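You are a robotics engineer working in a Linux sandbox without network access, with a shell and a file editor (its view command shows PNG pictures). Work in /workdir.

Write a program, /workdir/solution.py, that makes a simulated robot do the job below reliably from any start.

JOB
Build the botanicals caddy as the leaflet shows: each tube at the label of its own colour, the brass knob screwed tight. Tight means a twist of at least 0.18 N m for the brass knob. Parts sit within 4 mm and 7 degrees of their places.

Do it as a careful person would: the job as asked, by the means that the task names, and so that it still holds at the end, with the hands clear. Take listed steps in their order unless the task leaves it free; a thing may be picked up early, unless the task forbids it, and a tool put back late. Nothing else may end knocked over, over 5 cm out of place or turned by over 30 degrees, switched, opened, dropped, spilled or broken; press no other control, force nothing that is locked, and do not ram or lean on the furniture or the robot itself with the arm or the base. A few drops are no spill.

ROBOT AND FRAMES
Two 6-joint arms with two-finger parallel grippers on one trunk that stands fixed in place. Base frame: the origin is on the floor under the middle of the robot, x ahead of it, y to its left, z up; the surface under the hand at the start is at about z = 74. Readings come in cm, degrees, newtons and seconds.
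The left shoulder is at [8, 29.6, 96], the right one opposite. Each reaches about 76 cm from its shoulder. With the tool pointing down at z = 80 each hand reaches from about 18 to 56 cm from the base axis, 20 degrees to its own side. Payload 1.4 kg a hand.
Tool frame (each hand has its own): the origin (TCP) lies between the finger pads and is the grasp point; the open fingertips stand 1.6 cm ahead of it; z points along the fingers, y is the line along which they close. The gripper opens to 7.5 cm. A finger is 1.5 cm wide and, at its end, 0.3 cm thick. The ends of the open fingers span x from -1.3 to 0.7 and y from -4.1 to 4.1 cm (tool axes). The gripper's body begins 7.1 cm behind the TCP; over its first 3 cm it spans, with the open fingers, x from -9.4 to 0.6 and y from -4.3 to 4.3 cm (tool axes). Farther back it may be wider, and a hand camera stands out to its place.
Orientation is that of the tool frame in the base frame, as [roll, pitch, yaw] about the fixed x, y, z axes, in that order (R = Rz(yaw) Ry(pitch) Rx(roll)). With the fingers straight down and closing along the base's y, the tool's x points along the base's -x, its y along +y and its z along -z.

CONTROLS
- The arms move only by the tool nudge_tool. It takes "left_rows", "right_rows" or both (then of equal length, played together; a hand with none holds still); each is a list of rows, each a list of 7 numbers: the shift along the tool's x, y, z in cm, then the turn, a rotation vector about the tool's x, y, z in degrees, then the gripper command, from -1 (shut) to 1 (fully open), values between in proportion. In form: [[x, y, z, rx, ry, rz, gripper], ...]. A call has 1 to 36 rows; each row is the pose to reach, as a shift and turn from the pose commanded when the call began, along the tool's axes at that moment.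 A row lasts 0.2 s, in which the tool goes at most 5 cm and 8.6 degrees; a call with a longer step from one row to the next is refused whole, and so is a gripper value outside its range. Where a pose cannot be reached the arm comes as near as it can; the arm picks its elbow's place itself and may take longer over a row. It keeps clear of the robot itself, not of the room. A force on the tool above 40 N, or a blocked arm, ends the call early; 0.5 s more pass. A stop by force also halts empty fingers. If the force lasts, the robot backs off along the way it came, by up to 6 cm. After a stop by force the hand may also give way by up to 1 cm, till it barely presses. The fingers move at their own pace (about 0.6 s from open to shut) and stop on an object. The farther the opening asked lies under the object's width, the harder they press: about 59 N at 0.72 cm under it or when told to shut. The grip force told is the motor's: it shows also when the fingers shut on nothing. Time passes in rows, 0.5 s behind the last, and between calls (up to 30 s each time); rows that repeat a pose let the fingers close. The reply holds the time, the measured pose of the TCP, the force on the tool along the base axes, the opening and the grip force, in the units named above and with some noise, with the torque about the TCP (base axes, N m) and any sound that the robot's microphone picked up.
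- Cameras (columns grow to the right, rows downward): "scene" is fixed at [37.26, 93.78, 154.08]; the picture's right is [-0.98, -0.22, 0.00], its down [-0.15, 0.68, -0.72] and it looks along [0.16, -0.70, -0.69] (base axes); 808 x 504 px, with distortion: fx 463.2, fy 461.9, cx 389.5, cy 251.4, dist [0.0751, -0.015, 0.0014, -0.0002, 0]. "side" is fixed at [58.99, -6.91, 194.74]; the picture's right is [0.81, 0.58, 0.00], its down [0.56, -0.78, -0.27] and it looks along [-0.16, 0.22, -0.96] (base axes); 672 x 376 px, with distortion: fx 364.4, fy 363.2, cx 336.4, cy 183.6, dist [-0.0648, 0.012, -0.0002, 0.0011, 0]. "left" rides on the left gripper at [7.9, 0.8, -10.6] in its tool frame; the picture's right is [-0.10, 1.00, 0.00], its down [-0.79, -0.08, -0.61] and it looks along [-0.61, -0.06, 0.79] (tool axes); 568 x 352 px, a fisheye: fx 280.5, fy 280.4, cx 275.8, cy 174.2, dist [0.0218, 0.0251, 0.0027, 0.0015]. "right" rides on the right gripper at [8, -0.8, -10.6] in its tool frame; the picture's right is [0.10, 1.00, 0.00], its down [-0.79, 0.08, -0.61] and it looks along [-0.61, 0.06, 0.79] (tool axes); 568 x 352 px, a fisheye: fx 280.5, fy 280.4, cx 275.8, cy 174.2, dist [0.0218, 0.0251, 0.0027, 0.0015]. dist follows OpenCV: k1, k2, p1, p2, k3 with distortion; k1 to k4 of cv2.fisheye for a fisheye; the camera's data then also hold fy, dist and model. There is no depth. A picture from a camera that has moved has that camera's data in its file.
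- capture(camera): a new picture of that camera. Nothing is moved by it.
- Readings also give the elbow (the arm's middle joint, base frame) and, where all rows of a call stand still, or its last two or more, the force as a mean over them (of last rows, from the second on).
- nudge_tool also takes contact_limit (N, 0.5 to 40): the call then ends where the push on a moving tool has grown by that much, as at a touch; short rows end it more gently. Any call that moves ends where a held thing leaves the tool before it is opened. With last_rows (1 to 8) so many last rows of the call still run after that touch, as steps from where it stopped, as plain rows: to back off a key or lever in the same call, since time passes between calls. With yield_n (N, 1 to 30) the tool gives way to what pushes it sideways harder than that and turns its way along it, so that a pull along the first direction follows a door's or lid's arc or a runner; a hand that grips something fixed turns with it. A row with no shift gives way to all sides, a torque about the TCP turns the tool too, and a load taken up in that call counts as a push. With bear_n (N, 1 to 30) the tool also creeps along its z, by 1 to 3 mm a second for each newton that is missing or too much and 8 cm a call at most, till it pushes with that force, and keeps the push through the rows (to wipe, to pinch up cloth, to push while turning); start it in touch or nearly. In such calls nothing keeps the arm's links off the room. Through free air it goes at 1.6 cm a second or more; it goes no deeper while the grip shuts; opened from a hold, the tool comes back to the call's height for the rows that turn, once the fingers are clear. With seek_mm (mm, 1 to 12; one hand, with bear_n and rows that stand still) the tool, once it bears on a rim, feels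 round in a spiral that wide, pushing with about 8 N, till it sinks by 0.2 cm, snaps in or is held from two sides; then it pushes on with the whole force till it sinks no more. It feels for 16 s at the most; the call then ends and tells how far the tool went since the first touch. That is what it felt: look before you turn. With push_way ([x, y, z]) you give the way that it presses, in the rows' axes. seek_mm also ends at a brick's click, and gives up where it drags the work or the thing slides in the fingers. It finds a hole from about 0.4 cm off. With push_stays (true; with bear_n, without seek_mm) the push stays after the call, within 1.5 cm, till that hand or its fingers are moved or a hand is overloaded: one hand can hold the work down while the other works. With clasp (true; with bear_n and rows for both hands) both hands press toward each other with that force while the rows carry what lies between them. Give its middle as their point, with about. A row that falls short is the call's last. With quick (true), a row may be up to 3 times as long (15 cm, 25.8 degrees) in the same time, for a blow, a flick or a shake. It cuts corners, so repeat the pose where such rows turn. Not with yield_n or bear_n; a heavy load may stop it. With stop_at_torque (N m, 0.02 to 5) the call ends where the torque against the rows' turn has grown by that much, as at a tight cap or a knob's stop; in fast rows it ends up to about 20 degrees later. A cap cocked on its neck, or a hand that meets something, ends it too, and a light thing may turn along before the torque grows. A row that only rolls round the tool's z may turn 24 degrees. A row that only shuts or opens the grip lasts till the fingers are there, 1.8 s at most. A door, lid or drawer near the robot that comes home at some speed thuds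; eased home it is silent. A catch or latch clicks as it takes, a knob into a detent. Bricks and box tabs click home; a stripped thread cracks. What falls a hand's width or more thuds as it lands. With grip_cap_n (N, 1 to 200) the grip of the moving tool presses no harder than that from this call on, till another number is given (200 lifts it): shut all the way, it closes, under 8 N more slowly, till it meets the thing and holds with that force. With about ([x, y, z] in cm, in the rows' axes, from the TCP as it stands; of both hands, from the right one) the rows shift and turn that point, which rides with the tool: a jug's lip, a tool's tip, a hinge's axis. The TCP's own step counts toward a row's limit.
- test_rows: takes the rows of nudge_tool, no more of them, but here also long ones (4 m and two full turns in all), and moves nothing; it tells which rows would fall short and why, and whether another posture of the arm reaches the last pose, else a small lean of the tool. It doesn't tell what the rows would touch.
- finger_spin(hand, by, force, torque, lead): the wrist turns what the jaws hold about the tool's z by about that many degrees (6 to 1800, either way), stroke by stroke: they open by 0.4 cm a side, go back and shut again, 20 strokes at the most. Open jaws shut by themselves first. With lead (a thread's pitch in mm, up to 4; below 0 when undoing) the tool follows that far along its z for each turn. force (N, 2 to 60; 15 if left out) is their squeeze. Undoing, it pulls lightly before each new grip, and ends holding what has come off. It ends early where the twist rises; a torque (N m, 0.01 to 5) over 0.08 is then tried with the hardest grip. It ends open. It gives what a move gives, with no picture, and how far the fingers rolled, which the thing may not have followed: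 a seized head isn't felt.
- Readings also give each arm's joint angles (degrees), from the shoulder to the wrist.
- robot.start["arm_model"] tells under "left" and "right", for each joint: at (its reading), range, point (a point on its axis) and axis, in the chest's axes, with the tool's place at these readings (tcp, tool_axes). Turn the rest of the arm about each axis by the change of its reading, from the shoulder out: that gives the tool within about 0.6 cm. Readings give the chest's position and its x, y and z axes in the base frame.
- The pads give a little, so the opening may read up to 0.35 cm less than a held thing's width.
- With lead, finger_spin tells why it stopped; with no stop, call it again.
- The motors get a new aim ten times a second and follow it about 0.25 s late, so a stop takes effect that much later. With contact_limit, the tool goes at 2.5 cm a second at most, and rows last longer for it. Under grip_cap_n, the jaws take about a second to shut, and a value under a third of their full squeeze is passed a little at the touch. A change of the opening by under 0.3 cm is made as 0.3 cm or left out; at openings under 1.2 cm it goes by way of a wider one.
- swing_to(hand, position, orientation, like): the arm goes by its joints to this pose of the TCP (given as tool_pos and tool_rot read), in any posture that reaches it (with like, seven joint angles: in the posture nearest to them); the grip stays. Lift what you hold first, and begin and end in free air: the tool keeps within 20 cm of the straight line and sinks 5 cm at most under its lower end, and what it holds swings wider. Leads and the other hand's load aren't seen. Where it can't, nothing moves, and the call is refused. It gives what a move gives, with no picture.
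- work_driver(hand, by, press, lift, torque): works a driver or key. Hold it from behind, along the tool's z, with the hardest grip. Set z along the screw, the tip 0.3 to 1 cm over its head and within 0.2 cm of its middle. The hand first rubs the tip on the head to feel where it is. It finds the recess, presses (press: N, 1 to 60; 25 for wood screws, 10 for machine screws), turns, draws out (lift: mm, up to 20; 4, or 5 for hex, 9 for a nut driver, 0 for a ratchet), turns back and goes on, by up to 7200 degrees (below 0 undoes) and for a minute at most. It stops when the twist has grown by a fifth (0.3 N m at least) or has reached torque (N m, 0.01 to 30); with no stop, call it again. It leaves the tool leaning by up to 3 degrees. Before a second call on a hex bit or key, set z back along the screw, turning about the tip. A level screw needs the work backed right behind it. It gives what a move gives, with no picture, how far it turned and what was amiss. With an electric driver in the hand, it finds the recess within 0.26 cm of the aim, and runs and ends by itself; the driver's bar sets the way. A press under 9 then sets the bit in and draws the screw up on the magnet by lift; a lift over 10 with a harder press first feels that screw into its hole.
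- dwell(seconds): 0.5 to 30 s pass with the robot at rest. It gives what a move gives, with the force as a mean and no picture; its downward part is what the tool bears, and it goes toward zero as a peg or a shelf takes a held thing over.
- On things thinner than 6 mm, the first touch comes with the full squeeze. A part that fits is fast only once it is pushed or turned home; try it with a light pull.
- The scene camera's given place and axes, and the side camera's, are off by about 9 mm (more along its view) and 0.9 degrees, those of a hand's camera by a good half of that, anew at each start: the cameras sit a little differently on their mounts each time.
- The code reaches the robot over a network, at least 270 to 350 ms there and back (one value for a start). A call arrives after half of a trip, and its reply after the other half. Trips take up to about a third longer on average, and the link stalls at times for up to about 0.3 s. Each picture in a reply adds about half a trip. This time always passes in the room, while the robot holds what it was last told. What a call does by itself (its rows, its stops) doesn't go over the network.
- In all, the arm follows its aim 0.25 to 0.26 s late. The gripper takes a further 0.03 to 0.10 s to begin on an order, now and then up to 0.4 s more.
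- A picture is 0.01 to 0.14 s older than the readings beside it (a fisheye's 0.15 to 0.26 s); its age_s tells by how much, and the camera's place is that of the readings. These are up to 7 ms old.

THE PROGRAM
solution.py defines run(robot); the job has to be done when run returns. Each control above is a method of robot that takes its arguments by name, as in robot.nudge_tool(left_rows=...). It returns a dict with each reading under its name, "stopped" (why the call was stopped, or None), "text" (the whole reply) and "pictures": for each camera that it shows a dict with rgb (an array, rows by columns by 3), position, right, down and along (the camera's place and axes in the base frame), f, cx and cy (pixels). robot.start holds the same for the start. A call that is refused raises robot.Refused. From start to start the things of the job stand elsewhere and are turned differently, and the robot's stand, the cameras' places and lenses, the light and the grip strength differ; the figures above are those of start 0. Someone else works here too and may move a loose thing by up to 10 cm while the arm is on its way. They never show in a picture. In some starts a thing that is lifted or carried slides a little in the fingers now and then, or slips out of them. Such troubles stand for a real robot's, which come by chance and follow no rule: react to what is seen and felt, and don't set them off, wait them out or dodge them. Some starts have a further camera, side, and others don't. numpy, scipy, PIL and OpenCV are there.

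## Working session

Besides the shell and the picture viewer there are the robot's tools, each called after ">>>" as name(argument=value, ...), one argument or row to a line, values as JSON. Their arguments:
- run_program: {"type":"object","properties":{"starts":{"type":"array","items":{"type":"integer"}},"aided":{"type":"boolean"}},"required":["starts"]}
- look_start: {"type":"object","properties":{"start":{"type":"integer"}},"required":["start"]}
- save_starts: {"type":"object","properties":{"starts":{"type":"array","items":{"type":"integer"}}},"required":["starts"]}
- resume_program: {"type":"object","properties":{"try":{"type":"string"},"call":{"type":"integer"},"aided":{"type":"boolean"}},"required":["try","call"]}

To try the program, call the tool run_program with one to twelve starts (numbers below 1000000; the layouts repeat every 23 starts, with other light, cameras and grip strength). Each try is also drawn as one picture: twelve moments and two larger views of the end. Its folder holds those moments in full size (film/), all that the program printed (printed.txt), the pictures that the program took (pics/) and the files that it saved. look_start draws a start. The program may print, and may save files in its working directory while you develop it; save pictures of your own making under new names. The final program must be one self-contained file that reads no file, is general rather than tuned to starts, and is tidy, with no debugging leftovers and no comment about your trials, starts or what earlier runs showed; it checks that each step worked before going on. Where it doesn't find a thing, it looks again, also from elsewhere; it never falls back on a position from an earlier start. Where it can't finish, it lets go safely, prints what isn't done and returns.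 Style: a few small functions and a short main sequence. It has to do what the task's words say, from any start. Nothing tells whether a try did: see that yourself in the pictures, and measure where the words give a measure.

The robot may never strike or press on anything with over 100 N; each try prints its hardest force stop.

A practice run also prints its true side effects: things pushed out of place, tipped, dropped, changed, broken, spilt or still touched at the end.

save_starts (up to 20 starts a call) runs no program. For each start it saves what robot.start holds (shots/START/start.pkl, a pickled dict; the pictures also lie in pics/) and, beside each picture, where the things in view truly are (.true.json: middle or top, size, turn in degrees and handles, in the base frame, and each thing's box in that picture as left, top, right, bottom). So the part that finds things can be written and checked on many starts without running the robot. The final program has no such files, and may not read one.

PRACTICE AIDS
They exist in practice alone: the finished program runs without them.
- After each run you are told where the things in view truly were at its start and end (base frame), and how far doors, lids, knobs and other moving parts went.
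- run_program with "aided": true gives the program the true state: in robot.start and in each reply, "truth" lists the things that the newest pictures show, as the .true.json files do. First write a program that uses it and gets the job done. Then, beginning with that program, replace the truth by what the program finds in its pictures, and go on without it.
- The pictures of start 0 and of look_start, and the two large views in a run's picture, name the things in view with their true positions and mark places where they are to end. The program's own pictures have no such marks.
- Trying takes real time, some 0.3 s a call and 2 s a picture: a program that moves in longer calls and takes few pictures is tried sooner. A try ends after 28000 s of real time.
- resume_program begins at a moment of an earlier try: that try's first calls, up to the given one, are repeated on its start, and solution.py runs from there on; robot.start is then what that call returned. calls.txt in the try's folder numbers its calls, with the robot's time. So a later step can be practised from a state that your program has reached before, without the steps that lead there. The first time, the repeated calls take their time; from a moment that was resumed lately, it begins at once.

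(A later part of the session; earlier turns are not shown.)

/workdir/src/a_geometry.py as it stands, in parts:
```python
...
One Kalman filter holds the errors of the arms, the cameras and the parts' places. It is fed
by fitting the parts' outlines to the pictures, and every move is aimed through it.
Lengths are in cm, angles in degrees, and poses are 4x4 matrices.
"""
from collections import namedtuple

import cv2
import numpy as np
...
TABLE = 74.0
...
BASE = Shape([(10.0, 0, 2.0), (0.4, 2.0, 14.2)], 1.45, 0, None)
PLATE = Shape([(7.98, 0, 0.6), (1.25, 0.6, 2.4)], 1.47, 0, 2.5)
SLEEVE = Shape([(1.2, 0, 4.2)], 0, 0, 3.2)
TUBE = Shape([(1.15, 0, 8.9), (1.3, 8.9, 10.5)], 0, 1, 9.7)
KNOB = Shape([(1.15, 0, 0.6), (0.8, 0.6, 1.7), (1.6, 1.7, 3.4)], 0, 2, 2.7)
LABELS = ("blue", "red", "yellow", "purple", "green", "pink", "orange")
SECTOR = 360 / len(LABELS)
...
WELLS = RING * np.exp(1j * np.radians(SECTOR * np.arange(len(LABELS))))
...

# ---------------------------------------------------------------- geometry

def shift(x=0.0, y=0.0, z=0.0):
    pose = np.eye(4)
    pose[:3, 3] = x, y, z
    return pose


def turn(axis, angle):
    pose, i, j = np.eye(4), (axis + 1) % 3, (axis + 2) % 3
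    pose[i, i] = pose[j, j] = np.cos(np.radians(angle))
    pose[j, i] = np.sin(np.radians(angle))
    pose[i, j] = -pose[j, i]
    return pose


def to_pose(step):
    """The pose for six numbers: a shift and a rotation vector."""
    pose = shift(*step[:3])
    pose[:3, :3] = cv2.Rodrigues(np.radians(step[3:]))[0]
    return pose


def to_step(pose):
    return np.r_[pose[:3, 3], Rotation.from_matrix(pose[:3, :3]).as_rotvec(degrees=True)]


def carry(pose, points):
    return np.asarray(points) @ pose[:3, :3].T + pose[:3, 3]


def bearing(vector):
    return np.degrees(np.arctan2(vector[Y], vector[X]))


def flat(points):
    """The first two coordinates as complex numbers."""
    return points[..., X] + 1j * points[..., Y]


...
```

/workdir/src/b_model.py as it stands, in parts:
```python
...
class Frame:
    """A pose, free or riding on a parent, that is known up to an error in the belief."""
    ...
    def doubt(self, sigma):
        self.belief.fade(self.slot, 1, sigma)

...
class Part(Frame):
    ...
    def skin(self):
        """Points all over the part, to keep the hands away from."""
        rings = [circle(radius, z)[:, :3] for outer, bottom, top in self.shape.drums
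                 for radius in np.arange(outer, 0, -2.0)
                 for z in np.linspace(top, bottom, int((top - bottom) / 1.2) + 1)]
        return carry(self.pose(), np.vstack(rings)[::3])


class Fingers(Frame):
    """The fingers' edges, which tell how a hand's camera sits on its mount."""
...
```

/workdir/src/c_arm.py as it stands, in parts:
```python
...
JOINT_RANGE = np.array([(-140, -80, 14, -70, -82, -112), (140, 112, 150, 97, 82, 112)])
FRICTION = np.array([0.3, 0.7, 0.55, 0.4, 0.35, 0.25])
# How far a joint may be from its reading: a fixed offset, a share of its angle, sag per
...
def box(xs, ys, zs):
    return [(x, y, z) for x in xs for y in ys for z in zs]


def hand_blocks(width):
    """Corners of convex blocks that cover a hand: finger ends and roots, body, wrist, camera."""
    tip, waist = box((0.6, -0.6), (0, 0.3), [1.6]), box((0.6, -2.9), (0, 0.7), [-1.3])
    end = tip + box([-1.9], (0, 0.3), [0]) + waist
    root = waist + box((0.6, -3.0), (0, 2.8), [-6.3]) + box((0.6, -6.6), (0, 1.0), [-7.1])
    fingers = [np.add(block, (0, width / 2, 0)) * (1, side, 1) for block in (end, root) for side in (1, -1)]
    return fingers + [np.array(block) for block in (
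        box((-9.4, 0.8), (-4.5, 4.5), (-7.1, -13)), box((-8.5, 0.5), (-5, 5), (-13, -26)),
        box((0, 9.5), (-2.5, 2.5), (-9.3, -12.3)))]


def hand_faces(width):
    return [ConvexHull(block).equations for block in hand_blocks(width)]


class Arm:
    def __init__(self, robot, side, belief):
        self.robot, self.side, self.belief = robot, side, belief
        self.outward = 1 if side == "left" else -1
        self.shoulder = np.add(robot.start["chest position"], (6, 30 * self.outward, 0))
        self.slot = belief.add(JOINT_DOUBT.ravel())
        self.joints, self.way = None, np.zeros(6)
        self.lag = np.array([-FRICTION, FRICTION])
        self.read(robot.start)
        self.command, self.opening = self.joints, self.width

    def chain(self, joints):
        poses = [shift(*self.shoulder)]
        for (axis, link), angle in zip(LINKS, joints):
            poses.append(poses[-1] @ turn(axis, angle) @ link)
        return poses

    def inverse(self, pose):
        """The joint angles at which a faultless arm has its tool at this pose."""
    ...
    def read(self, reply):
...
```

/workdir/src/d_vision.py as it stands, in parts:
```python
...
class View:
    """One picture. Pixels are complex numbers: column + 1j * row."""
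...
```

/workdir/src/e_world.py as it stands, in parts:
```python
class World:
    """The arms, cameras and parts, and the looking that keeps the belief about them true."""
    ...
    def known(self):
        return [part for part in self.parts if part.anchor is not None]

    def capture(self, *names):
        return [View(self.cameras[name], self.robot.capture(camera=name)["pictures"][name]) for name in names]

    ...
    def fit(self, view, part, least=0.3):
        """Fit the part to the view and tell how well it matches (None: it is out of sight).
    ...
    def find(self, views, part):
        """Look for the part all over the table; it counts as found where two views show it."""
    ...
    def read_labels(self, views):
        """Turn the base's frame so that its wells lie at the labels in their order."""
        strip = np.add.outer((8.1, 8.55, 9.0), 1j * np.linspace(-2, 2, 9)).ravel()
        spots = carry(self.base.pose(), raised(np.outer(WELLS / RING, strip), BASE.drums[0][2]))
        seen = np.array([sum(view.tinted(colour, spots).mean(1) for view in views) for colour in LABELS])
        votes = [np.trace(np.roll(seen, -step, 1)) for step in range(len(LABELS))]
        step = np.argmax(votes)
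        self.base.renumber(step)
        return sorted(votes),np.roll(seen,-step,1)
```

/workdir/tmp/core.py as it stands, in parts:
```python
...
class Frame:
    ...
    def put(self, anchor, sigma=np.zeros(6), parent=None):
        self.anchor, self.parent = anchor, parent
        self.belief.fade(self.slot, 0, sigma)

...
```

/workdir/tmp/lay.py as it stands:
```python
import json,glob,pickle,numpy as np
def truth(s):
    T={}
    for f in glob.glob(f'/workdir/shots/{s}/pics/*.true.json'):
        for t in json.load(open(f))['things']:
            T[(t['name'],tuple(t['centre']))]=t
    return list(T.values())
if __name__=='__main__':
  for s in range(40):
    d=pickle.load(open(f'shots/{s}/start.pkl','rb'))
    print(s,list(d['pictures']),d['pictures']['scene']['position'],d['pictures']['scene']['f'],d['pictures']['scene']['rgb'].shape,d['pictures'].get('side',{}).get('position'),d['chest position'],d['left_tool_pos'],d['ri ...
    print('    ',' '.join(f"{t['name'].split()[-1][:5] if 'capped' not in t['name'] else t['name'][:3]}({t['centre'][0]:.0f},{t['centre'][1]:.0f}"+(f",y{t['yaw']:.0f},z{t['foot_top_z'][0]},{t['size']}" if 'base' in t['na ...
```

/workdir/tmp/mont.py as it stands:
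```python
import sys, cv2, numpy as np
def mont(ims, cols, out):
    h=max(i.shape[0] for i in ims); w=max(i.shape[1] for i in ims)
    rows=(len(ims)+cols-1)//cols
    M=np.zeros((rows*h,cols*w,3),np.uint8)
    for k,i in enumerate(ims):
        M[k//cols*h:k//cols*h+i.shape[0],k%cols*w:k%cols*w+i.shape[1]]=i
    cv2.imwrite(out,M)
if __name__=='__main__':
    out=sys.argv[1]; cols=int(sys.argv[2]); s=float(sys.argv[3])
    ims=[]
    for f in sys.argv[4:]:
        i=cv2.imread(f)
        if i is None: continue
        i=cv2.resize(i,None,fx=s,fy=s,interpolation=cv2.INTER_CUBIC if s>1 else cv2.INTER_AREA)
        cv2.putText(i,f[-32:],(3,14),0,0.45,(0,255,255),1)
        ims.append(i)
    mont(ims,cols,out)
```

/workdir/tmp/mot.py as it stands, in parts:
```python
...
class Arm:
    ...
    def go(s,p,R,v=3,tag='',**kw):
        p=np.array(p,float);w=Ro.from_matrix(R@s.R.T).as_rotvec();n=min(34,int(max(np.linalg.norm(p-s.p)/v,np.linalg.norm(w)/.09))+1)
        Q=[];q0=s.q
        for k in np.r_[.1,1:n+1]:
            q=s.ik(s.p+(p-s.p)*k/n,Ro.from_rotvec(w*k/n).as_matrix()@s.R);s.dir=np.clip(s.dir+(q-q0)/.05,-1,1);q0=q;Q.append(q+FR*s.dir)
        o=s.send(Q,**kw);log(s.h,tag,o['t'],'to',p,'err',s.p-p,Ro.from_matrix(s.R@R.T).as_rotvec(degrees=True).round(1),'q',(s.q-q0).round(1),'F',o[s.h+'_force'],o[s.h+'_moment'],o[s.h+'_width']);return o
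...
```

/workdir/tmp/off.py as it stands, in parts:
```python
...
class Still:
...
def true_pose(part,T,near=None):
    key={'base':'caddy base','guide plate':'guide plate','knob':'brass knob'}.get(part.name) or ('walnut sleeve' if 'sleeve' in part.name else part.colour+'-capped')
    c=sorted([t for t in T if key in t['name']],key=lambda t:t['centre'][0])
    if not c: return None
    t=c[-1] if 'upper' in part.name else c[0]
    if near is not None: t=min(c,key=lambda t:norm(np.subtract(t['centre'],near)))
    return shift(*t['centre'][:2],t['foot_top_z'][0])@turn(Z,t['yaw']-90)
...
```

```bash
cd /workdir && python3 - <<'EOF'
p='src/a_geometry.py';s=open(p).read()
s=s.replace('1.47, 0, 2.5)','1.47, 0, 2.2)').replace('0, 0, 3.2)','0, 0, 3.2)').replace('0, 1, 9.7)','0, 1, 9.8)').replace('0, 2, 2.7)','0, 2, 2.6)')
s=s.replace('''def bearing(''','''def between(start, goal, pace):
    """Poses along the straight way to the goal; the first and last steps are short ones."""
    way, spin = goal[:3, 3] - start[:3, 3], to_step(inv(start) @ goal) * (0, 0, 0, 1, 1, 1)
    count = int(max(norm(way) / pace, norm(spin) / 4.5)) + 1
    shares = np.r_[0.15, 1:count, count - 0.3, count] / count
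    return [shift(*way * share) @ start @ to_pose(spin * share) for share in shares]


def bearing(''',1)
s=s.replace('''

# ---------------------------------------------------------------- geometry''','''

class Trouble(Exception):
    """A step did not work."""


# ---------------------------------------------------------------- geometry''',1)
open(p,'w').write(s)

p='src/c_arm.py';s=open(p).read()
s=s.replace('''FRICTION =''','''PAD = shift(-0.2, 0, 0.5)
OPEN = 7.5
CRUISE = TABLE + 16.5
FRICTION =''',1)
s=s.replace('''        self.command, self.opening = self.joints, self.width
''','''        self.command, self.opening = self.joints, OPEN
        self.hold, self.load = Frame(belief, PAD, parent=self), None
''',1)
s=s.replace('''def hand_faces(width):''','''@cache
def hand_faces(width):''')
s=s.rstrip()+'''

    def send(self, commands, **options):
        """Play joint commands, a row each, and tell whether all of them ran."""
        for first in range(0, len(commands), 36):
            batch, back = commands[first:first + 36], inv(self.chain(self.command)[-1])
            rows = [[*to_step(back @ self.chain(row)[-1]), 2 * self.opening / OPEN - 1] for row in batch]
            self.read(self.robot.nudge_tool(**{self.side + "_rows": np.array(rows).tolist()}, **options))
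            cut = self.reply["stopped"] or "out of reach" in self.reply["text"]
            self.command = self.joints if cut else batch[-1]
            if self.load and self.width < 1.5:
                raise Trouble(f"the {self.load.name} is not in the fingers")
            if cut:
                return False
        return True

    def drive(self, aims, free=True, **options):
        """Bring the joints to these readings, leading each by the lag that friction gives it.

        The lags are learnt from moves that end in free air.
        """
        last, lead, way, commands = self.joints, self.command - self.joints, np.zeros(6), []
        for aim in aims:
            moving = abs(aim - last) > 0.05
            way, last = np.where(moving, aim - last, way), np.where(moving, aim, last)
            lead = lead + (np.select([way < 0, way > 0], self.lag, lead) - lead).clip(-1, 1)
            commands.append(last + lead)
        done = self.send(commands, **options)
        if done and free:
            seen = (self.command - self.joints).clip(-3 * FRICTION, 3 * FRICTION)
            self.lag += 0.7 * (seen - self.lag) * [way < 0, way > 0]
        return done

    def follow(self, poses, **options):
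        faults = self.faults(self.belief.mean)
        return self.drive([self.inverse(pose) - faults for pose in poses], **options)

    def move(self, goal, pace=1.0, **options):
        return self.follow(between(self.pose(), goal, pace), **options)

    def trim(self, frame, spot, within=0.05):
        """Bring a frame that rides on the hand over a spot, with the wrist alone, which moves finest."""
        for _ in range(4):
            miss = (spot - frame.pose()[:3, 3])[:2]
            if norm(miss) < within:
                break
            sweeps = [np.cross(pose[:3, axis], frame.pose()[:3, 3] - pose[:3, 3])[:2]
                      for pose, axis in zip(self.chain(self.inverse(self.pose()))[3:], (Y, X))]
            change = np.degrees(np.linalg.lstsq(np.transpose(sweeps), miss, rcond=0.1)[0]).clip(-2, 2)
            self.drive([self.joints + np.r_[0, 0, 0, change, 0]] * 2)

    def grip(self, opening):
        self.opening = opening
        self.send([self.command])

    def overhead(self, pose):
        """The pose lifted till hand and load pass over everything, tipped up if that is out of reach."""
        corners = np.vstack(hand_blocks(self.width))
        if self.load:
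            corners = np.r_[corners, carry(inv(self.pose()), self.load.skin())]
        heading = turn(Z, bearing(pose[:3, 3] - self.shoulder))
        for tip in range(0, 25, 3):
            high = pose.copy()
            high[:3, :3] = (heading @ turn(Y, -tip) @ heading.T @ pose)[:3, :3]
            high[Z, 3] += max(CRUISE - carry(high, corners)[:, Z].min(), 0)
            if self.inverse(high)[2] > 24:
                break
        return high

    def travel(self, goal):
        """Go up, across and down to the goal."""
        stops = [self.pose(), self.overhead(self.pose()), self.overhead(goal), goal]
        if not self.follow([pose for a, b in zip(stops, stops[1:]) for pose in between(a, b, 2.5)]):
            raise Trouble(f"the {self.side} arm was stopped on its way")

    def strain(self, pose, width, obstacles):
        """What a pose costs: little where it is easy and clear, infinity where it can't be taken."""
        joints = self.inverse(pose)
        if (joints < JOINT_RANGE[0]).any() or (joints > JOINT_RANGE[1]).any():
            return np.inf
        points = carry(inv(pose), obstacles)
        room = min((points @ faces[:, :3].T + faces[:, 3]).max(1).min() for faces in hand_faces(width))
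        room = min(room, carry(pose, np.vstack(hand_blocks(width)))[:, Z].min() - TABLE + 0.3)
        if room < 0.1:
            return np.inf
        elbow = max(50 - joints[2], joints[2] - 125, 0)
        return (elbow / 15) ** 2 + (joints[4] / 40) ** 2 + (joints[5] / 60) ** 2 + (max(1.3 - room, 0) / 0.35) ** 2


'''
open(p,'w').write(s)
p='src/a_geometry.py';s=open(p).read()
s=s.replace('import namedtuple\n','import namedtuple\nfrom functools import cache\n');open(p,'w').write(s)

p='src/e_world.py';s=open(p).read()
s=s.replace('''        return sorted(votes),np.roll(seen,-step,1)
''','''        return votes[step] > 2 * sorted(votes)[-2] + 0.5

    def look(self, cameras, parts):
        """Take pictures and fit these parts; tells how well the last one matches at best."""
        views, matches = self.capture(*cameras), []
        for part in parts:
            part.doubt((0.02, 0.02, 0, 0, 0, 0.2 * bool(part.shape.hole)))
            matches = [self.fit(view, part) or 0 for view in views]
        return max(matches)

    def obstacles(self, arm, but=None):
        """Points on everything that this arm has to keep clear of, with room around the other hand."""
        other = next(other for other in self.arms.values() if other is not arm)
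        around = box(np.linspace(-11, 11, 9), np.linspace(-8, 8, 7), np.linspace(4, -28, 12))
        return np.vstack([carry(other.pose(), around)] + [part.skin() for part in self.known() if part is not but])

''')
open(p,'w').write(s)
EOF
cat > src/f_job.py <<'EOF'
# ---------------------------------------------------------------- the job

# Where a part belongs on the base, and the heights at which it meets the rod or a hole on its way.
Seat = namedtuple("Seat", "pose mouths")
BASE_TOP, ROD_TOP = (drum[2] for drum in BASE.drums)
STACK = np.cumsum([BASE_TOP] + [shape.drums[-1][2] for shape in (SLEEVE, PLATE, SLEEVE)])
THREAD_START = ROD_TOP - 0.68
WELL_FLOOR = 1.0


def hand_pose(heading, tilt):
    """The tool with its pads at the origin, tilted from straight down toward the heading."""
    return turn(Z, heading) @ turn(Y, 180 - tilt) @ inv(PAD)


def girth(part):
    return 2 * part.shape.drums[-1][0]


def go_lookout(arm, number=0):
    """Lift the hand to one of the places from which it sees its half of the table."""
    reach, side, heading, tilt = ((28, 0, -12, 12), (24, 4, 10, -5), (36, -8, 12, 22), (30, 10, -35, 20))[number]
    spot = arm.shoulder + (reach, side * arm.outward, 8)
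    arm.travel(shift(*spot) @ hand_pose(heading * arm.outward, tilt))


def go_watch(world, arm, heading=65, tilt=35, distance=16, height=18.5):
    """Point the hand's camera at the caddy from the arm's own side."""
    spot = shift(*world.base.pose()[:3, 3]) @ turn(Z, -heading * arm.outward) @ shift(-distance, 0, height)
    arm.travel(arm.overhead(spot @ hand_pose(0, tilt)))


def survey(world, parts):
    """Find these parts, looking again from elsewhere for those that don't show."""
    for number in range(4):
        for arm in world.arms.values():
            go_lookout(arm, number)
        views = world.capture(*sorted(world.cameras, key=lambda name: name in world.arms))
        for part in world.parts:
            if part in parts:
                world.find(views, part)
            elif part.anchor is not None:
                for view in views:
                    world.fit(view, part, 0.4)
        parts = [part for part in parts if part.anchor is None]
        if not parts:
            return
    raise Trouble(f"the {parts[0].name} is nowhere to be seen")


def get_bearings(world):
    """Learn the errors of the arms and cameras from views of the base, and find all the parts."""
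    for side, arm in world.arms.items():
        view = View(world.cameras[side], world.robot.start["pictures"][side])
        world.fit(view, Fingers(world.belief, np.eye(4), parent=arm))
    survey(world, [world.base])
    for side, arm in world.arms.items():
        for place in ((35, 25, 20, 24), (10, 40, 14, 19), (75, 20, 10, 24), (35, 35, 6, 19)):
            go_watch(world, arm, *place)
            world.look([side], [world.base])
        go_lookout(arm)
    survey(world, world.parts[1:])
    for arm in world.arms.values():
        go_watch(world, arm)
    views = world.capture(*world.cameras)
    if not world.read_labels([view for view in views if (world.fit(view, world.base) or 0) > 0.3]):
        raise Trouble("the labels can't be read")


def plan(world, arm, part, seat):
    """The cheapest way to take the part and seat it: cost, grasp in its axes, and its turn when seated."""
    obstacles, spins = world.obstacles(arm, part), np.arange(42) * SECTOR / 6
    ends = ((part.pose(), 3.0, girth(part) + 2.2),
            (world.base.pose() @ seat.pose, seat.mouths[0] + 1 - seat.pose[Z, 3], girth(part) + 1.0))
    steps = np.arange(0, len(spins), 6 if part.shape.hole else 1)
    best = np.inf, None, None
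    for tilt in range(10, 71, 5):
        grasps = [shift(z=part.shape.grip) @ hand_pose(spin, tilt) for spin in spins]
        pick, place = (np.array([sum(arm.strain(shift(z=z) @ pose @ grasp, width, obstacles) for z in (0, rise))
                                 for grasp in grasps]) for pose, rise, width in ends)
        for step in steps:
            costs = pick + np.roll(place, -step) + ((tilt - 35) / 20) ** 2
            if costs.min() < best[0]:
                best = costs.min(), grasps[costs.argmin()], turn(Z, spins[step])
    return best


def pick_up(world, arm, part, grasp):
    """Close in on the part, looking on the way, take it and lift it."""
    arm.opening = girth(part) + 2.2
    for height in (4.0, 1.5):
        goal = shift(z=height) @ part.pose() @ grasp @ shift(z=1.5 - height)
        arm.travel(goal) if height > 2 else arm.move(goal)
        part.doubt((0.3, 0.3, 0, 0, 0, 2 * bool(part.shape.hole)))
        if world.look([arm.side], [part]) < 0.3:
            raise Trouble(f"the {part.name} is not where it was")
    arm.move(part.pose() @ grasp, 0.5)
    arm.trim(arm.hold, (part.pose() @ grasp @ PAD)[:3, 3], 0.12)
    arm.grip(0)
    arm.hold.put(PAD, (0.1, 0.02, 0.1, 0.7, 0.7, 0.7), arm)
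    held = inv(arm.hold.pose()) @ part.pose() @ shift(z=part.shape.grip)
    held[Y, 3] = 0
    squared = to_pose(np.r_[0, 0, 0, np.degrees(np.cross(held[:3, Z], held[:3, Z] * (1, 0, 1)))])
    part.put(squared @ held @ shift(z=-part.shape.grip), parent=arm.hold)
    arm.load = part
    arm.move(shift(z=3) @ arm.pose(), 0.5)


def lower(arm, goal, height, pace, **options):
    """Move the held part to this height above the goal."""
    arm.move(goal @ shift(z=height) @ inv(arm.load.pose()) @ arm.pose(), pace, **options)
    return (inv(goal) @ arm.load.pose())[Z, 3]


def built(world):
    return [world.base] + [part for part in world.parts if part.parent is world.base]


def check_load(world, arm):
    """See how the part sits in the fingers now, and where it is over the caddy."""
    for slide in (0.08, 0.5):
        arm.hold.doubt(np.multiply((1, 0, 1, 0, 10, 0), slide))
        if world.look(world.arms, built(world)[:2] + [arm.load]) > 0.35:
            return
    raise Trouble(f"the {arm.load.name} can't be made out in the fingers")


def enter(world, arm, seated, mouth):
    """Lower the held part through a mouth that lies so high over its seat, trying again if it stands on the rim."""
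    for _ in range(5):
        lower(arm, world.base.pose() @ seated, mouth + 0.9, 0.5)
        check_load(world, arm)
        goal = world.base.pose() @ seated
        lower(arm, goal, mouth + 0.35, 0.2)
        arm.trim(arm.load, goal[:3, 3])
        if lower(arm, goal, mouth - 1.2, 0.2, free=False) < mouth - 0.4:
            return
        lower(arm, goal, mouth + 1.6, 0.5)
    raise Trouble(f"the {arm.load.name} doesn't go in")


def set_down(world, arm, seated, mouths):
    """Carry the held part to the caddy, put it in its seat and let go."""
    part, mouths = arm.load, np.subtract(mouths, seated[Z, 3])
    arm.travel(world.base.pose() @ seated @ shift(z=mouths[0] + 2) @ inv(part.pose()) @ arm.pose())
    check_load(world, arm)
    for mouth in mouths:
        enter(world, arm, seated, mouth)
    lower(arm, world.base.pose() @ seated, 0, 0.6, free=False)
    arm.load = None
    arm.grip(girth(part) + 1.0)
    part.put(seated, (0.1, 0.1, 0.2, 1.5, 1.5, 2 * bool(part.shape.hole)), world.base)
    arm.move(shift(z=3) @ arm.pose())
    arm.move(arm.overhead(arm.pose()), 1.5)
    world.look(world.arms, [world.base, part])


def install(world, arm, part, seat):
    cost, grasp, spin = plan(world, arm, part, seat)
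    if grasp is None:
        raise Trouble(f"the {part.name} is out of reach")
    pick_up(world, arm, part, grasp)
    set_down(world, arm, seat.pose @ spin, seat.mouths)


def widest_swing(world, arm):
    """The tilt and the run of headings, clockwise, with which the hand can turn the knob farthest."""
    obstacles, best = world.obstacles(arm, world.knob), (0, [])
    obstacles = obstacles[abs(flat(obstacles - world.base.pose()[:3, 3])) > 2]
    centre = shift(*carry(world.base.pose(), (0, 0, THREAD_START + KNOB.grip)))
    for tilt in range(20, 66, 5):
        run = []
        for heading in bearing(centre[:3, 3] - arm.shoulder) + np.arange(56, -57, -4):
            run = run + [heading] if arm.strain(centre @ hand_pose(heading, tilt), 5.0, obstacles) < 4 else []
            best = max(best, (tilt, run), key=lambda swing: len(swing[1]))
    return best


def tighten(world, arm):
    tilt, headings = widest_swing(world, arm)
    height = THREAD_START
    for stroke in range(40):
        centre = shift(*carry(world.base.pose(), (0, 0, height + KNOB.grip)))
        swing = [centre @ hand_pose(heading, tilt) for heading in headings]
        arm.grip(5.0)
        arm.follow(swing[::-1]) if stroke else arm.travel(swing[0])
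        arm.move(swing[0])
        arm.grip(0)
        if not arm.follow(swing, free=False, stop_at_torque=0.3):
            break
        height = max(height - 0.125 * np.ptp(headings) / 360, STACK[3])
    arm.grip(5.0)
    arm.move(shift(z=4) @ arm.pose())
    world.knob.put(shift(z=height), (0.05, 0.05, 0.3, 0.5, 0.5, 0), world.base)
    world.look(world.arms, built(world))


def run(robot):
    world = World(robot)
    left, right = world.arms.values()
    get_bearings(world)
    sleeves = sorted(world.sleeves, key=lambda part: -norm(part.pose()[:3, 3] - left.shoulder))
    for part, height in zip((sleeves[0], world.plate, sleeves[1]), STACK):
        install(world, left, part, Seat(shift(z=height), [ROD_TOP]))
    go_watch(world, left)
    for tube in sorted(world.tubes, key=lambda part: norm(part.pose()[:3, 3] - right.shoulder)):
        well = WELLS[LABELS.index(tube.colour)]
        install(world, right, tube, Seat(shift(well.real, well.imag, WELL_FLOOR), [STACK[1] + 0.6, BASE_TOP]))
    go_watch(world, right)
    install(world, left, world.knob, Seat(shift(z=THREAD_START), [ROD_TOP]))
    go_lookout(right)
    tighten(world, left)
    go_lookout(left)
    world.look(world.cameras, built(world))
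EOF
cd tmp; cat > t4.py <<'EOF'
from off import *
from multiprocessing import Pool
def tele(self,goal): self.joints=self.inverse(goal)
Arm.travel=tele
def one(n):
    r=Still(n);w=World(r);T=truth(n)+truth((n+23) if n+23<40 else n);t0=time.time()
    for p in w.parts: p.put(true_pose(p,T))
    L,R=w.arms.values();s='%2d'%n
    def inst(arm,p,seat):
        c,g,sp=plan(w,arm,p,seat)
        if g is None: o=' %s:NONE'%p.name[:2]
        else: o=' %s:%.0f/%.0f'%(p.name[:2],c,np.degrees(np.arccos(-g[2,2])))
        p.put(seat.pose,parent=w.base);return o
    go_watch(w,R)
    sl=sorted(w.sleeves,key=lambda part:-norm(part.pose()[:3,3]-L.shoulder))
    for p,h in zip((sl[0],w.plate,sl[1]),STACK): s+=inst(L,p,Seat(shift(z=h),[ROD_TOP]))
    go_watch(w,L)
    for t in sorted(w.tubes,key=lambda part:norm(part.pose()[:3,3]-R.shoulder)):
        well=WELLS[LABELS.index(t.colour)];s+=inst(R,t,Seat(shift(well.real,well.imag,WELL_FLOOR),[STACK[1]+.6,BASE_TOP]))
    go_watch(w,R);s+=inst(L,w.knob,Seat(shift(z=THREAD_START),[ROD_TOP]))
    go_lookout(R);go_lookout(L)
    for a in (L,R): t,h=widest_swing(w,a);s+=' sw %d/%d'%(t,4*len(h)-4)
    return s+' %.0fs'%(time.time()-t0)
with Pool(2) as P:
    for s in P.imap(one,range(23)): print(s,flush=True)
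EOF
time OMP_NUM_THREADS=1 python3 t4.py
```

```text
 0 up:2/50 gu:3/50 lo:1/40 pi:9/55 bl:12/70 ye:0/35 gr:2/55 or:NONE re:1/55 pu:0/40 kn:0/35 sw 20/112 sw 60/112 9s
 1 up:1/50 gu:3/50 lo:5/35 pi:30/55 bl:7/45 ye:0/35 gr:4/45 or:NONE re:0/35 pu:0/40 kn:0/35 sw 20/112 sw 35/112 10s
 2 up:1/50 gu:3/40 lo:0/40 bl:8/45 pi:29/55 ye:0/30 gr:5/40 pu:1/40 re:0/35 or:NONE kn:1/50 sw 45/112 sw 35/112 9s
 3 up:1/50 gu:4/50 lo:1/45 ye:NONE bl:9/60 gr:2/45 pi:0/35 or:0/45 re:NONE pu:16/65 kn:1/45 sw 60/112 sw 60/112 8s
 4 up:1/50 gu:5/35 lo:3/35 bl:5/50 ye:0/35 pi:NONE gr:6/50 or:NONE re:0/35 pu:0/35 kn:0/35 sw 30/112 sw 25/112 10s
 5 up:3/45 gu:2/50 lo:3/35 pi:NONE bl:7/45 ye:0/35 gr:5/50 or:NONE re:0/35 pu:0/40 kn:0/40 sw 20/112 sw 40/112 9s
 6 up:2/45 gu:3/40 lo:2/35 pi:NONE bl:6/55 ye:0/35 gr:3/40 or:NONE re:0/35 pu:0/40 kn:0/35 sw 20/112 sw 40/112 10s
 7 up:1/50 gu:5/35 lo:1/45 ye:0/35 gr:5/45 bl:5/55 pi:NONE or:NONE re:0/35 pu:1/45 kn:0/35 sw 30/112 sw 50/112 9s
 8 up:1/50 gu:3/50 lo:1/35 pi:1/40 bl:NONE ye:1/55 gr:0/35 pu:0/35 re:NONE or:9/45 kn:0/35 sw 20/112 sw 30/112 9s
 9 up:1/50 gu:4/40 lo:1/40 bl:6/50 pi:0/35 ye:NONE gr:6/55 pu:NONE re:NONE or:1/40 kn:0/35 sw 40/112 sw 65/112 8s
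10 up:2/55 gu:6/50 lo:10/55 bl:NONE ye:6/50 pi:15/65 gr:3/45 or:NONE re:28/70 pu:0/40 kn:5/50 sw 65/88 sw 65/104 7s
11 up:NONE gu:2/40 lo:0/40 gr:0/35 ye:0/45 bl:NONE pi:1/35 or:17/55 re:10/65 pu:4/70 kn:0/35 sw 20/112 sw 30/112 9s
12 up:1/50 gu:3/50 lo:8/35 pi:26/55 bl:6/45 ye:0/35 gr:2/40 or:NONE re:0/35 pu:0/35 kn:0/35 sw 20/112 sw 25/112 11s
13 up:1/50 gu:3/50 lo:1/45 ye:0/35 gr:7/50 bl:4/50 pi:NONE re:0/35 pu:1/45 or:NONE kn:0/35 sw 30/112 sw 50/112 9s
14 up:1/55 gu:4/50 lo:5/50 pi:10/55 bl:NONE ye:4/45 gr:0/40 re:23/70 pu:0/35 or:NONE kn:11/55 sw 65/96 sw 55/112 8s
15 up:1/50 gu:2/50 lo:7/15 pi:27/55 bl:5/45 ye:0/35 gr:5/50 pu:0/35 re:0/35 or:NONE kn:0/35 sw 20/112 sw 30/112 10s
16 up:4/55 gu:3/50 lo:0/40 gr:28/60 ye:0/35 bl:0/35 pi:6/60 or:0/45 re:0/45 pu:23/45 kn:4/50 sw 25/112 sw 20/112 9s
17 up:2/55 gu:8/50 lo:6/55 pi:11/60 bl:NONE ye:3/50 gr:0/45 or:14/55 re:28/70 pu:0/40 kn:7/55 sw 65/80 sw 65/112 8s
18 up:1/50 gu:2/50 lo:6/40 bl:7/40 pi:0/35 ye:NONE gr:1/45 pu:15/65 re:NONE or:0/40 kn:0/45 sw 60/112 sw 50/112 9s
19 up:1/50 gu:3/50 lo:1/45 pi:33/55 bl:8/45 ye:0/35 gr:7/50 or:NONE re:0/35 pu:1/45 kn:0/35 sw 30/112 sw 50/112 9s
20 up:1/50 gu:2/50 lo:4/35 bl:8/45 pi:NONE ye:1/35 gr:8/50 pu:1/45 re:0/35 or:NONE kn:0/35 sw 30/112 sw 50/112 10s
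21 lo:7/45 gu:3/40 up:5/35 pi:8/45 bl:0/35 ye:1/40 gr:NONE pu:NONE re:0/35 or:0/40 kn:0/45 sw 20/112 sw 30/112 10s
22 up:1/50 gu:2/50 lo:8/40 bl:8/45 ye:0/30 pi:NONE gr:8/50 pu:1/40 re:0/35 or:NONE kn:3/40 sw 60/112 sw 35/112 10s
real	1m47.795s
user	3m27.522s
sys	0m0.202s
```

```bash
cd /workdir && python3 - <<'EOF'
p='src/c_arm.py';s=open(p).read()
s=s.replace('''class Arm:''','''def hand_gaps(points, width):
    """How far points, given in the tool's axes, are from the hand."""
    return np.min([(faces[:, :3] @ points.T + faces[:, 3:]).max(0) for faces in hand_faces(width)], 0)


class Arm:''',1)
s=s.replace('''        points = carry(inv(pose), obstacles)
        room = min((points @ faces[:, :3].T + faces[:, 3]).max(1).min() for faces in hand_faces(width))
        room = min(room, carry(pose, np.vstack(hand_blocks(width)))[:, Z].min() - TABLE + 0.3)
''','''        room = min(hand_gaps(carry(inv(pose), obstacles), width).min(),
                   carry(pose, np.vstack(hand_blocks(width)))[:, Z].min() - TABLE + 0.3)
''')
s=s.replace('def hand_blocks','@cache\ndef hand_blocks')
open(p,'w').write(s)
p='src/e_world.py';s=open(p).read()
s=s.replace('''        around = box(np.linspace(-11, 11, 9), np.linspace(-8, 8, 7), np.linspace(4, -28, 12))
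''','''        around = np.array(box(range(-12, 13, 2), range(-10, 11, 2), range(-28, 5, 2)))
        around = around[abs(hand_gaps(around, OPEN) - 1.5) < 1]
''')
open(p,'w').write(s)
p='src/f_job.py';s=open(p).read()
s=s.replace('heading=65, tilt=35, distance=16','heading=68, tilt=35, distance=18');open(p,'w').write(s)
EOF
cd tmp; time OMP_NUM_THREADS=1 python3 t4.py
```

```text
 0 up:1/50 gu:2/40 lo:0/35 pi:5/55 bl:0/40 ye:0/35 gr:2/55 or:2/50 re:0/35 pu:0/40 kn:0/35 sw 20/112 sw 60/112 3s
 1 up:1/50 gu:2/25 lo:1/20 pi:4/35 bl:0/30 ye:0/35 gr:1/40 or:0/35 re:0/35 pu:0/40 kn:0/35 sw 20/112 sw 35/112 3s
 2 up:1/50 gu:2/40 lo:0/35 bl:0/30 pi:2/35 ye:0/30 gr:1/40 pu:1/40 re:0/35 or:0/35 kn:1/50 sw 45/112 sw 35/112 3s
 3 up:1/50 gu:2/40 lo:0/45 ye:2/45 bl:9/60 gr:0/35 pi:0/35 or:0/45 re:NONE pu:1/40 kn:0/45 sw 60/112 sw 60/112 3s
 4 up:1/50 gu:3/25 lo:1/30 bl:0/35 ye:0/35 pi:0/35 gr:1/40 or:0/35 re:0/35 pu:0/35 kn:0/35 sw 30/112 sw 25/112 3s
 5 up:3/45 gu:2/25 lo:0/25 pi:5/40 bl:0/30 ye:0/35 gr:2/40 or:0/35 re:0/35 pu:0/40 kn:0/40 sw 20/112 sw 40/112 3s
 6 up:2/45 gu:2/40 lo:0/30 pi:2/40 bl:0/35 ye:0/35 gr:3/40 or:0/40 re:0/35 pu:0/40 kn:0/35 sw 20/112 sw 40/112 3s
 7 up:1/50 gu:3/25 lo:0/35 ye:0/35 gr:4/45 bl:0/35 pi:5/50 or:0/40 re:0/35 pu:1/45 kn:0/35 sw 30/112 sw 50/112 3s
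 8 up:1/50 gu:2/40 lo:0/30 pi:1/40 bl:1/40 ye:0/35 gr:0/35 pu:0/35 re:0/35 or:3/40 kn:0/35 sw 20/112 sw 30/112 3s
 9 up:1/50 gu:3/40 lo:0/35 bl:6/50 pi:0/35 ye:5/50 gr:0/35 pu:0/40 re:NONE or:1/40 kn:0/35 sw 40/112 sw 65/112 3s
10 up:2/55 gu:6/50 lo:9/55 bl:6/50 ye:0/35 pi:15/65 gr:3/45 or:NONE re:2/45 pu:0/40 kn:4/50 sw 65/88 sw 65/104 3s
11 up:NONE gu:2/25 lo:0/35 gr:0/35 ye:0/35 bl:0/35 pi:1/35 or:8/50 re:4/60 pu:4/70 kn:0/35 sw 20/112 sw 30/112 3s
12 up:1/50 gu:2/25 lo:3/15 pi:0/35 bl:0/35 ye:0/35 gr:1/35 or:0/35 re:0/35 pu:0/35 kn:0/35 sw 20/112 sw 25/112 3s
13 up:1/50 gu:2/25 lo:0/35 ye:0/35 gr:4/45 bl:0/35 pi:3/50 re:0/35 pu:1/45 or:0/40 kn:0/35 sw 30/112 sw 50/112 3s
14 up:1/55 gu:4/50 lo:5/50 pi:8/45 bl:2/40 ye:0/35 gr:0/40 re:1/35 pu:0/35 or:10/45 kn:11/55 sw 65/96 sw 55/112 3s
15 up:1/50 gu:2/25 lo:4/15 pi:1/35 bl:0/35 ye:0/35 gr:1/40 pu:0/35 re:0/35 or:0/35 kn:0/35 sw 20/112 sw 30/112 3s
16 up:4/55 gu:2/25 lo:0/35 gr:0/35 ye:0/35 bl:0/35 pi:0/35 or:0/45 re:0/45 pu:6/45 kn:4/50 sw 25/112 sw 20/112 3s
17 up:2/55 gu:8/50 lo:6/55 pi:11/60 bl:2/50 ye:0/35 gr:0/45 or:14/55 re:1/40 pu:0/40 kn:6/55 sw 65/80 sw 65/112 3s
18 up:1/50 gu:2/50 lo:5/40 bl:6/45 pi:0/35 ye:1/40 gr:0/35 pu:1/35 re:8/45 or:0/40 kn:0/45 sw 60/112 sw 50/112 3s
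19 up:1/50 gu:3/25 lo:0/35 pi:7/50 bl:0/30 ye:0/35 gr:5/45 or:0/40 re:0/35 pu:1/45 kn:0/35 sw 30/112 sw 50/112 3s
20 up:1/50 gu:2/40 lo:1/25 bl:0/30 pi:7/50 ye:1/35 gr:6/45 pu:1/45 re:0/35 or:0/40 kn:0/35 sw 30/112 sw 50/112 3s
21 lo:6/45 gu:2/40 up:1/20 pi:0/30 bl:0/35 ye:0/40 gr:0/35 pu:1/35 re:0/35 or:0/40 kn:0/45 sw 20/112 sw 30/112 3s
22 up:1/50 gu:2/50 lo:8/40 bl:0/30 ye:0/30 pi:2/35 gr:2/40 pu:1/40 re:0/35 or:0/35 kn:3/40 sw 60/112 sw 35/112 3s
real	0m36.298s
user	1m9.104s
sys	0m0.196s
```

```bash
cd /workdir && cat > src/z_dev.py <<'EOF'


# ================================================================ development logging
import pickle, sys, time, traceback
np.set_printoptions(suppress=True, precision=2, linewidth=200)
class Dev:
    out = None; events = []; world = None; truth = []; t = 0; n = 0; replies = []
def log(*a): print('%4d %6.1f' % (Dev.n, Dev.t), *a, file=Dev.out, flush=True)
def stack():
    f = sys._getframe(2); L = []
    while f and f.f_code.co_name != 'run':
        if not f.f_code.co_name.startswith(('_', '<')) and f.f_code.co_name not in ('drive', 'follow', 'send', 'install'): L.append(f.f_code.co_name)
        f = f.f_back
    return '/'.join(L[::-1])
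class Spy:
    def __init__(s, r): s.r = r; s.start = r.start; s.Refused = r.Refused
    def __getattr__(s, name):
        def _call(**kw):
            o = getattr(s.r, name)(**kw); Dev.n += 1; Dev.t = o.get('t', Dev.t)
            slim = dict(o, pictures={k: dict(p, rgb=None) for k, p in o['pictures'].items()}, n=Dev.n)
            if name == 'capture': Dev.events.append(('capture', slim)); note_truth(o)
            else: Dev.replies.append(slim)
            return o
        return _call
def note_truth(o):
    new = o.get('truth') or []
    Dev.truth = new + [t for t in Dev.truth if not any(t['name'] == u['name'] for u in new)]
def true_of(part):
    key = {'base': 'caddy base', 'guide plate': 'guide plate', 'knob': 'brass knob'}.get(part.name) or ('walnut sleeve' if 'sleeve' in part.name else part.colour + '-capped')
    c = carry(part.pose(), (0, 0, {'knob': 3.55}.get(part.name, part.shape.drums[-1][2]) / 2))
    L = [t for t in Dev.truth if key in t['name']]
    return c, (min(L, key=lambda t: norm(c - t['centre'])) if L else None)
def describe(part):
    if part.anchor is None: return 'unknown'
    c, t = true_of(part); P = part.pose(); s = 'at %s tilt %.1f' % (c, np.degrees(np.arccos(min(P[2, 2], 1))))
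    if t:
        s += ' | err %s true tilt %s' % (c - t['centre'], t.get('tilt'))
        if part.shape.hole: s += ' yawerr %.1f' % ((bearing(P[:3, 0]) - t['yaw'] + 90 + SECTOR / 2) % SECTOR - SECTOR / 2)
    return s
_send = Arm.send
def _logged_send(self, commands, **kw):
    Dev.replies = []; where = stack(); aim = getattr(self, 'aim', None); self.aim = None
    try: return _send(self, commands, **kw)
    finally:
        Dev.events.append(('send', self.side, where, Dev.replies)); o = self.reply; h = self.side
        e = '' if aim is None else 'miss %s q %s' % (self.chain(self.joints)[-1][:3, 3] - self.chain(aim)[-1][:3, 3], (self.joints - aim).round(1))
        log(h[0], where, len(commands), self.pose()[:3, 3].round(1), e, 'F', o[h + '_force'], o[h + '_moment'], 'w', o[h + '_width'])
        ex = [l for r in Dev.replies for l in r['text'].split('\n') if not l.startswith(('t:', 'left_', 'right_', 'chest')) and 'joints allow a turn' not in l and l.strip()]
        if ex or o['stopped']: log('   !!', o['stopped'], ex)
Arm.send = _logged_send
_drive = Arm.drive
def _logged_drive(self, aims, *a, **kw):
    self.aim = aims[-1]; return _drive(self, aims, *a, **kw)
Arm.drive = _logged_drive
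_fit = World.fit
def _logged_fit(self, view, part, *a, **kw):
    m = _fit(self, view, part, *a, **kw); where = stack()
    if 'find' not in where:
        cam = [k for k, c in self.cameras.items() if c is view.camera][0]
        log('   fit', cam, getattr(part, 'name', 'fingers'), m if m is None else round(m, 2), describe(part) if isinstance(part, Part) else self.belief.mean[view.camera.slot])
    return m
World.fit = _logged_fit
_find = World.find
def _logged_find(self, views, part, *a, **kw):
    def find(): return _find(self, views, part, *a, **kw)
    ok = find(); log('   find', part.name, describe(part)); return ok
World.find = _logged_find
_init = World.__init__
def _logged_init(self, robot): Dev.world = self; _init(self, robot)
World.__init__ = _logged_init
_plan = plan
def plan(world, arm, part, *a, **kw):
    r = _plan(world, arm, part, *a, **kw)
    log('PLAN', arm.side, part.name, 'cost %.1f' % r[0], '' if r[1] is None else 'tilt %.0f' % np.degrees(np.arccos(-r[1][2, 2]))); return r
def _trouble(self, *a): log('TROUBLE', *a)
Trouble.__init__ = _trouble
_run = run
def run(robot):
    Dev.out = open('log.txt', 'w'); Dev.events = []; Dev.n = 0; note_truth(robot.start); t0 = time.process_time()
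    try: _run(Spy(robot))
    except Exception: log(traceback.format_exc()); print(traceback.format_exc()[-300:])
    finally:
        for a in Dev.world.arms.values(): log('errors', a.side, Dev.world.belief.mean[a.slot], 'lag', a.lag.ravel())
        log('END cpu %.0f' % (time.process_time() - t0))
        pickle.dump((robot.start, Dev.events), open('events.pkl', 'wb'))
EOF
cat > build.sh <<'EOF'
#!/bin/bash
cd /workdir
if [ "$1" = final ]; then cat src/[a-y]_*.py > solution.py; else cat src/[a-z]_*.py > solution.py; fi
python3 -c "import ast;ast.parse(open('solution.py').read())" && wc -l solution.py
EOF
chmod +x build.sh; ./build.sh
```

```text
972 solution.py
```

>>> run_program(
  starts=[4,2],
  aided=true,
)

```text
start 4: the program ran to its end; ended at 77 s after 31 calls; force stops 0; side effects: none; picture: runs/007_start4/film.png
truly, at the start (base frame, cm): marble caddy base middle [49.2, -1.2, 81.1], turned -88.0 degrees; walnut sleeve middle [54.7, 17.3, 76.1], turned -64.0 degrees; walnut sleeve middle [35.6, 38.3, 76.1], turned 80.0 degrees; bamboo guide plate middle [34.3, 22.2, 75.2], turned -66.0 degrees; blue-capped pea flower tube middle [40.8, -31.4, 79.8], turned -116.0 degrees; red-capped hibiscus tube middle [52.3, -27.6, 79.8], turned -114.0 degrees; yellow-capped chamomile tube middle [40.9, -25.8, 79.8], turned -98.0 degrees; purple-capped lavender tube middle [53.1, -22.1, 79.8], turned -96.0 degrees; green-capped mint tube middle [41.0, -20.2, 79.8], turned -80.0 degrees; pink-capped rose tube middle [40.7, -37.0, 79.8], turned -71.0 degrees; orange-capped calendula tube middle [51.5, -33.1, 79.8], turned -69.0 degrees; brass knob middle [43.8, 42.4, 75.8], turned 107.0 degrees; bamboo tube holder middle [40.9, -28.6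, 75.3], turned -91.0 degrees
truly, at the end (base frame, cm): marble caddy base middle [58.4, -3.3, 81.1], turned -89.0 degrees; walnut sleeve middle [54.7, 17.3, 76.1], turned -64.0 degrees; walnut sleeve middle [35.6, 38.3, 76.1], turned 80.0 degrees; bamboo guide plate middle [34.3, 22.2, 75.2], turned -66.0 degrees; blue-capped pea flower tube middle [40.8, -31.4, 79.8], turned -116.0 degrees; red-capped hibiscus tube middle [52.3, -27.6, 79.8], turned -114.0 degrees; yellow-capped chamomile tube middle [40.9, -25.8, 79.8], turned -98.0 degrees; purple-capped lavender tube middle [53.1, -22.1, 79.8], turned -96.0 degrees; green-capped mint tube middle [41.0, -20.2, 79.8], turned -80.0 degrees; pink-capped rose tube middle [40.7, -37.0, 79.8], turned -71.0 degrees; orange-capped calendula tube middle [51.5, -33.1, 79.8], turned -69.0 degrees; brass knob middle [43.8, 42.4, 75.8], turned 107.0 degrees; bamboo tube holder middle [40.9, -28.6, 75.3], turned -91.0 degrees; bamboo tube holder middle [52.3, -27.6, 75.3], turned -98.0 degrees
 arm.travel(shift(*spot) @ hand_pose(heading * arm.outward, tilt))
    ~~~~~~~~~~^^^^^^^^^^^^^^^^^^^^^^^^^^^^^^^^^^^^^^^^^^^^^^^^^^^^^^^
  File "solution.py", line 406, in travel
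    raise Trouble(f"the {self.side} arm was stopped on its way")
<run_path>.Trouble: the left arm was stopped on its way

start 2: the program ran to its end; ended at 202 s after 94 calls; force stops 0; side effects: none; picture: runs/007_start2/film.png
truly, at the start (base frame, cm): marble caddy base middle [52.3, -1.7, 81.1], turned -90.0 degrees; walnut sleeve middle [42.1, 36.6, 76.1], turned -78.0 degrees; walnut sleeve middle [55.2, 39.4, 76.1], turned 154.0 degrees; bamboo guide plate middle [48.7, 23.5, 75.2], turned -78.0 degrees; blue-capped pea flower tube middle [36.5, -25.9, 79.8], turned -108.0 degrees; red-capped hibiscus tube middle [49.6, -26.5, 79.8], turned -96.0 degrees; yellow-capped chamomile tube middle [35.8, -20.4, 79.8], turned -90.0 degrees; purple-capped lavender tube middle [48.7, -21.0, 79.8], turned -78.0 degrees; green-capped mint tube middle [35.1, -14.8, 79.8], turned -72.0 degrees; pink-capped rose tube middle [37.2, -31.5, 79.8], turned -63.0 degrees; orange-capped calendula tube middle [50.6, -32.1, 79.8], turned -51.0 degrees; brass knob middle [69.9, 39.9, 75.8], turned 51.0 degrees; bamboo tube holder middle [36.2, -23.1, 75.3], turned -83.0 degrees; bamboo tube holder middle [49.6, -26.5, 75.3], turned -80.0 degrees; bamboo valve holder middle [-12.0, -58.7, 75.1], turned 180.0 degrees
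truly, at the end (base frame, cm): marble caddy base middle [52.3, -1.7, 81.1], turned -90.0 degrees; walnut sleeve middle [42.4, 36.7, 76.1], turned -78.0 degrees; walnut sleeve middle [52.3, -1.7, 78.1], turned 104.0 degrees; bamboo guide plate middle [52.3, -1.8, 81.4], turned -89.0 degrees; blue-capped pea flower tube middle [36.5, -25.9, 79.8], turned -108.0 degrees; red-capped hibiscus tube middle [49.6, -26.5, 79.8], turned -96.0 degrees; yellow-capped chamomile tube middle [35.8, -20.4, 79.8], turned -90.0 degrees; purple-capped lavender tube middle [48.7, -21.0, 79.8], turned -78.0 degrees; green-capped mint tube middle [35.1, -14.8, 79.8], turned -72.0 degrees; pink-capped rose tube middle [37.2, -31.5, 79.8], turned -63.0 degrees; orange-capped calendula tube middle [50.6, -32.1, 79.8], turned -51.0 degrees; brass knob middle [69.9, 39.9, 75.8], turned 51.0 degrees; bamboo tube holder middle [49.6, -26.5, 75.3], turned -80.0 degrees; bamboo tube holder middle [36.2, -23.1, 75.3], turned -83.0 degrees; leaflet middle [76.8, -2.0, 87.3], turned -97.0 degrees
^^^^^^^^^^^^^^^^^^^^^^^^
  File "solution.py", line 835, in install
    pick_up(world, arm, part, grasp)
    ~~~~~~~^^^^^^^^^^^^^^^^^^^^^^^^^
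  File "solution.py", line 769, in pick_up
    raise Trouble(f"the {part.name} is not where it was")
<run_path>.Trouble: the upper sleeve is not where it was
```

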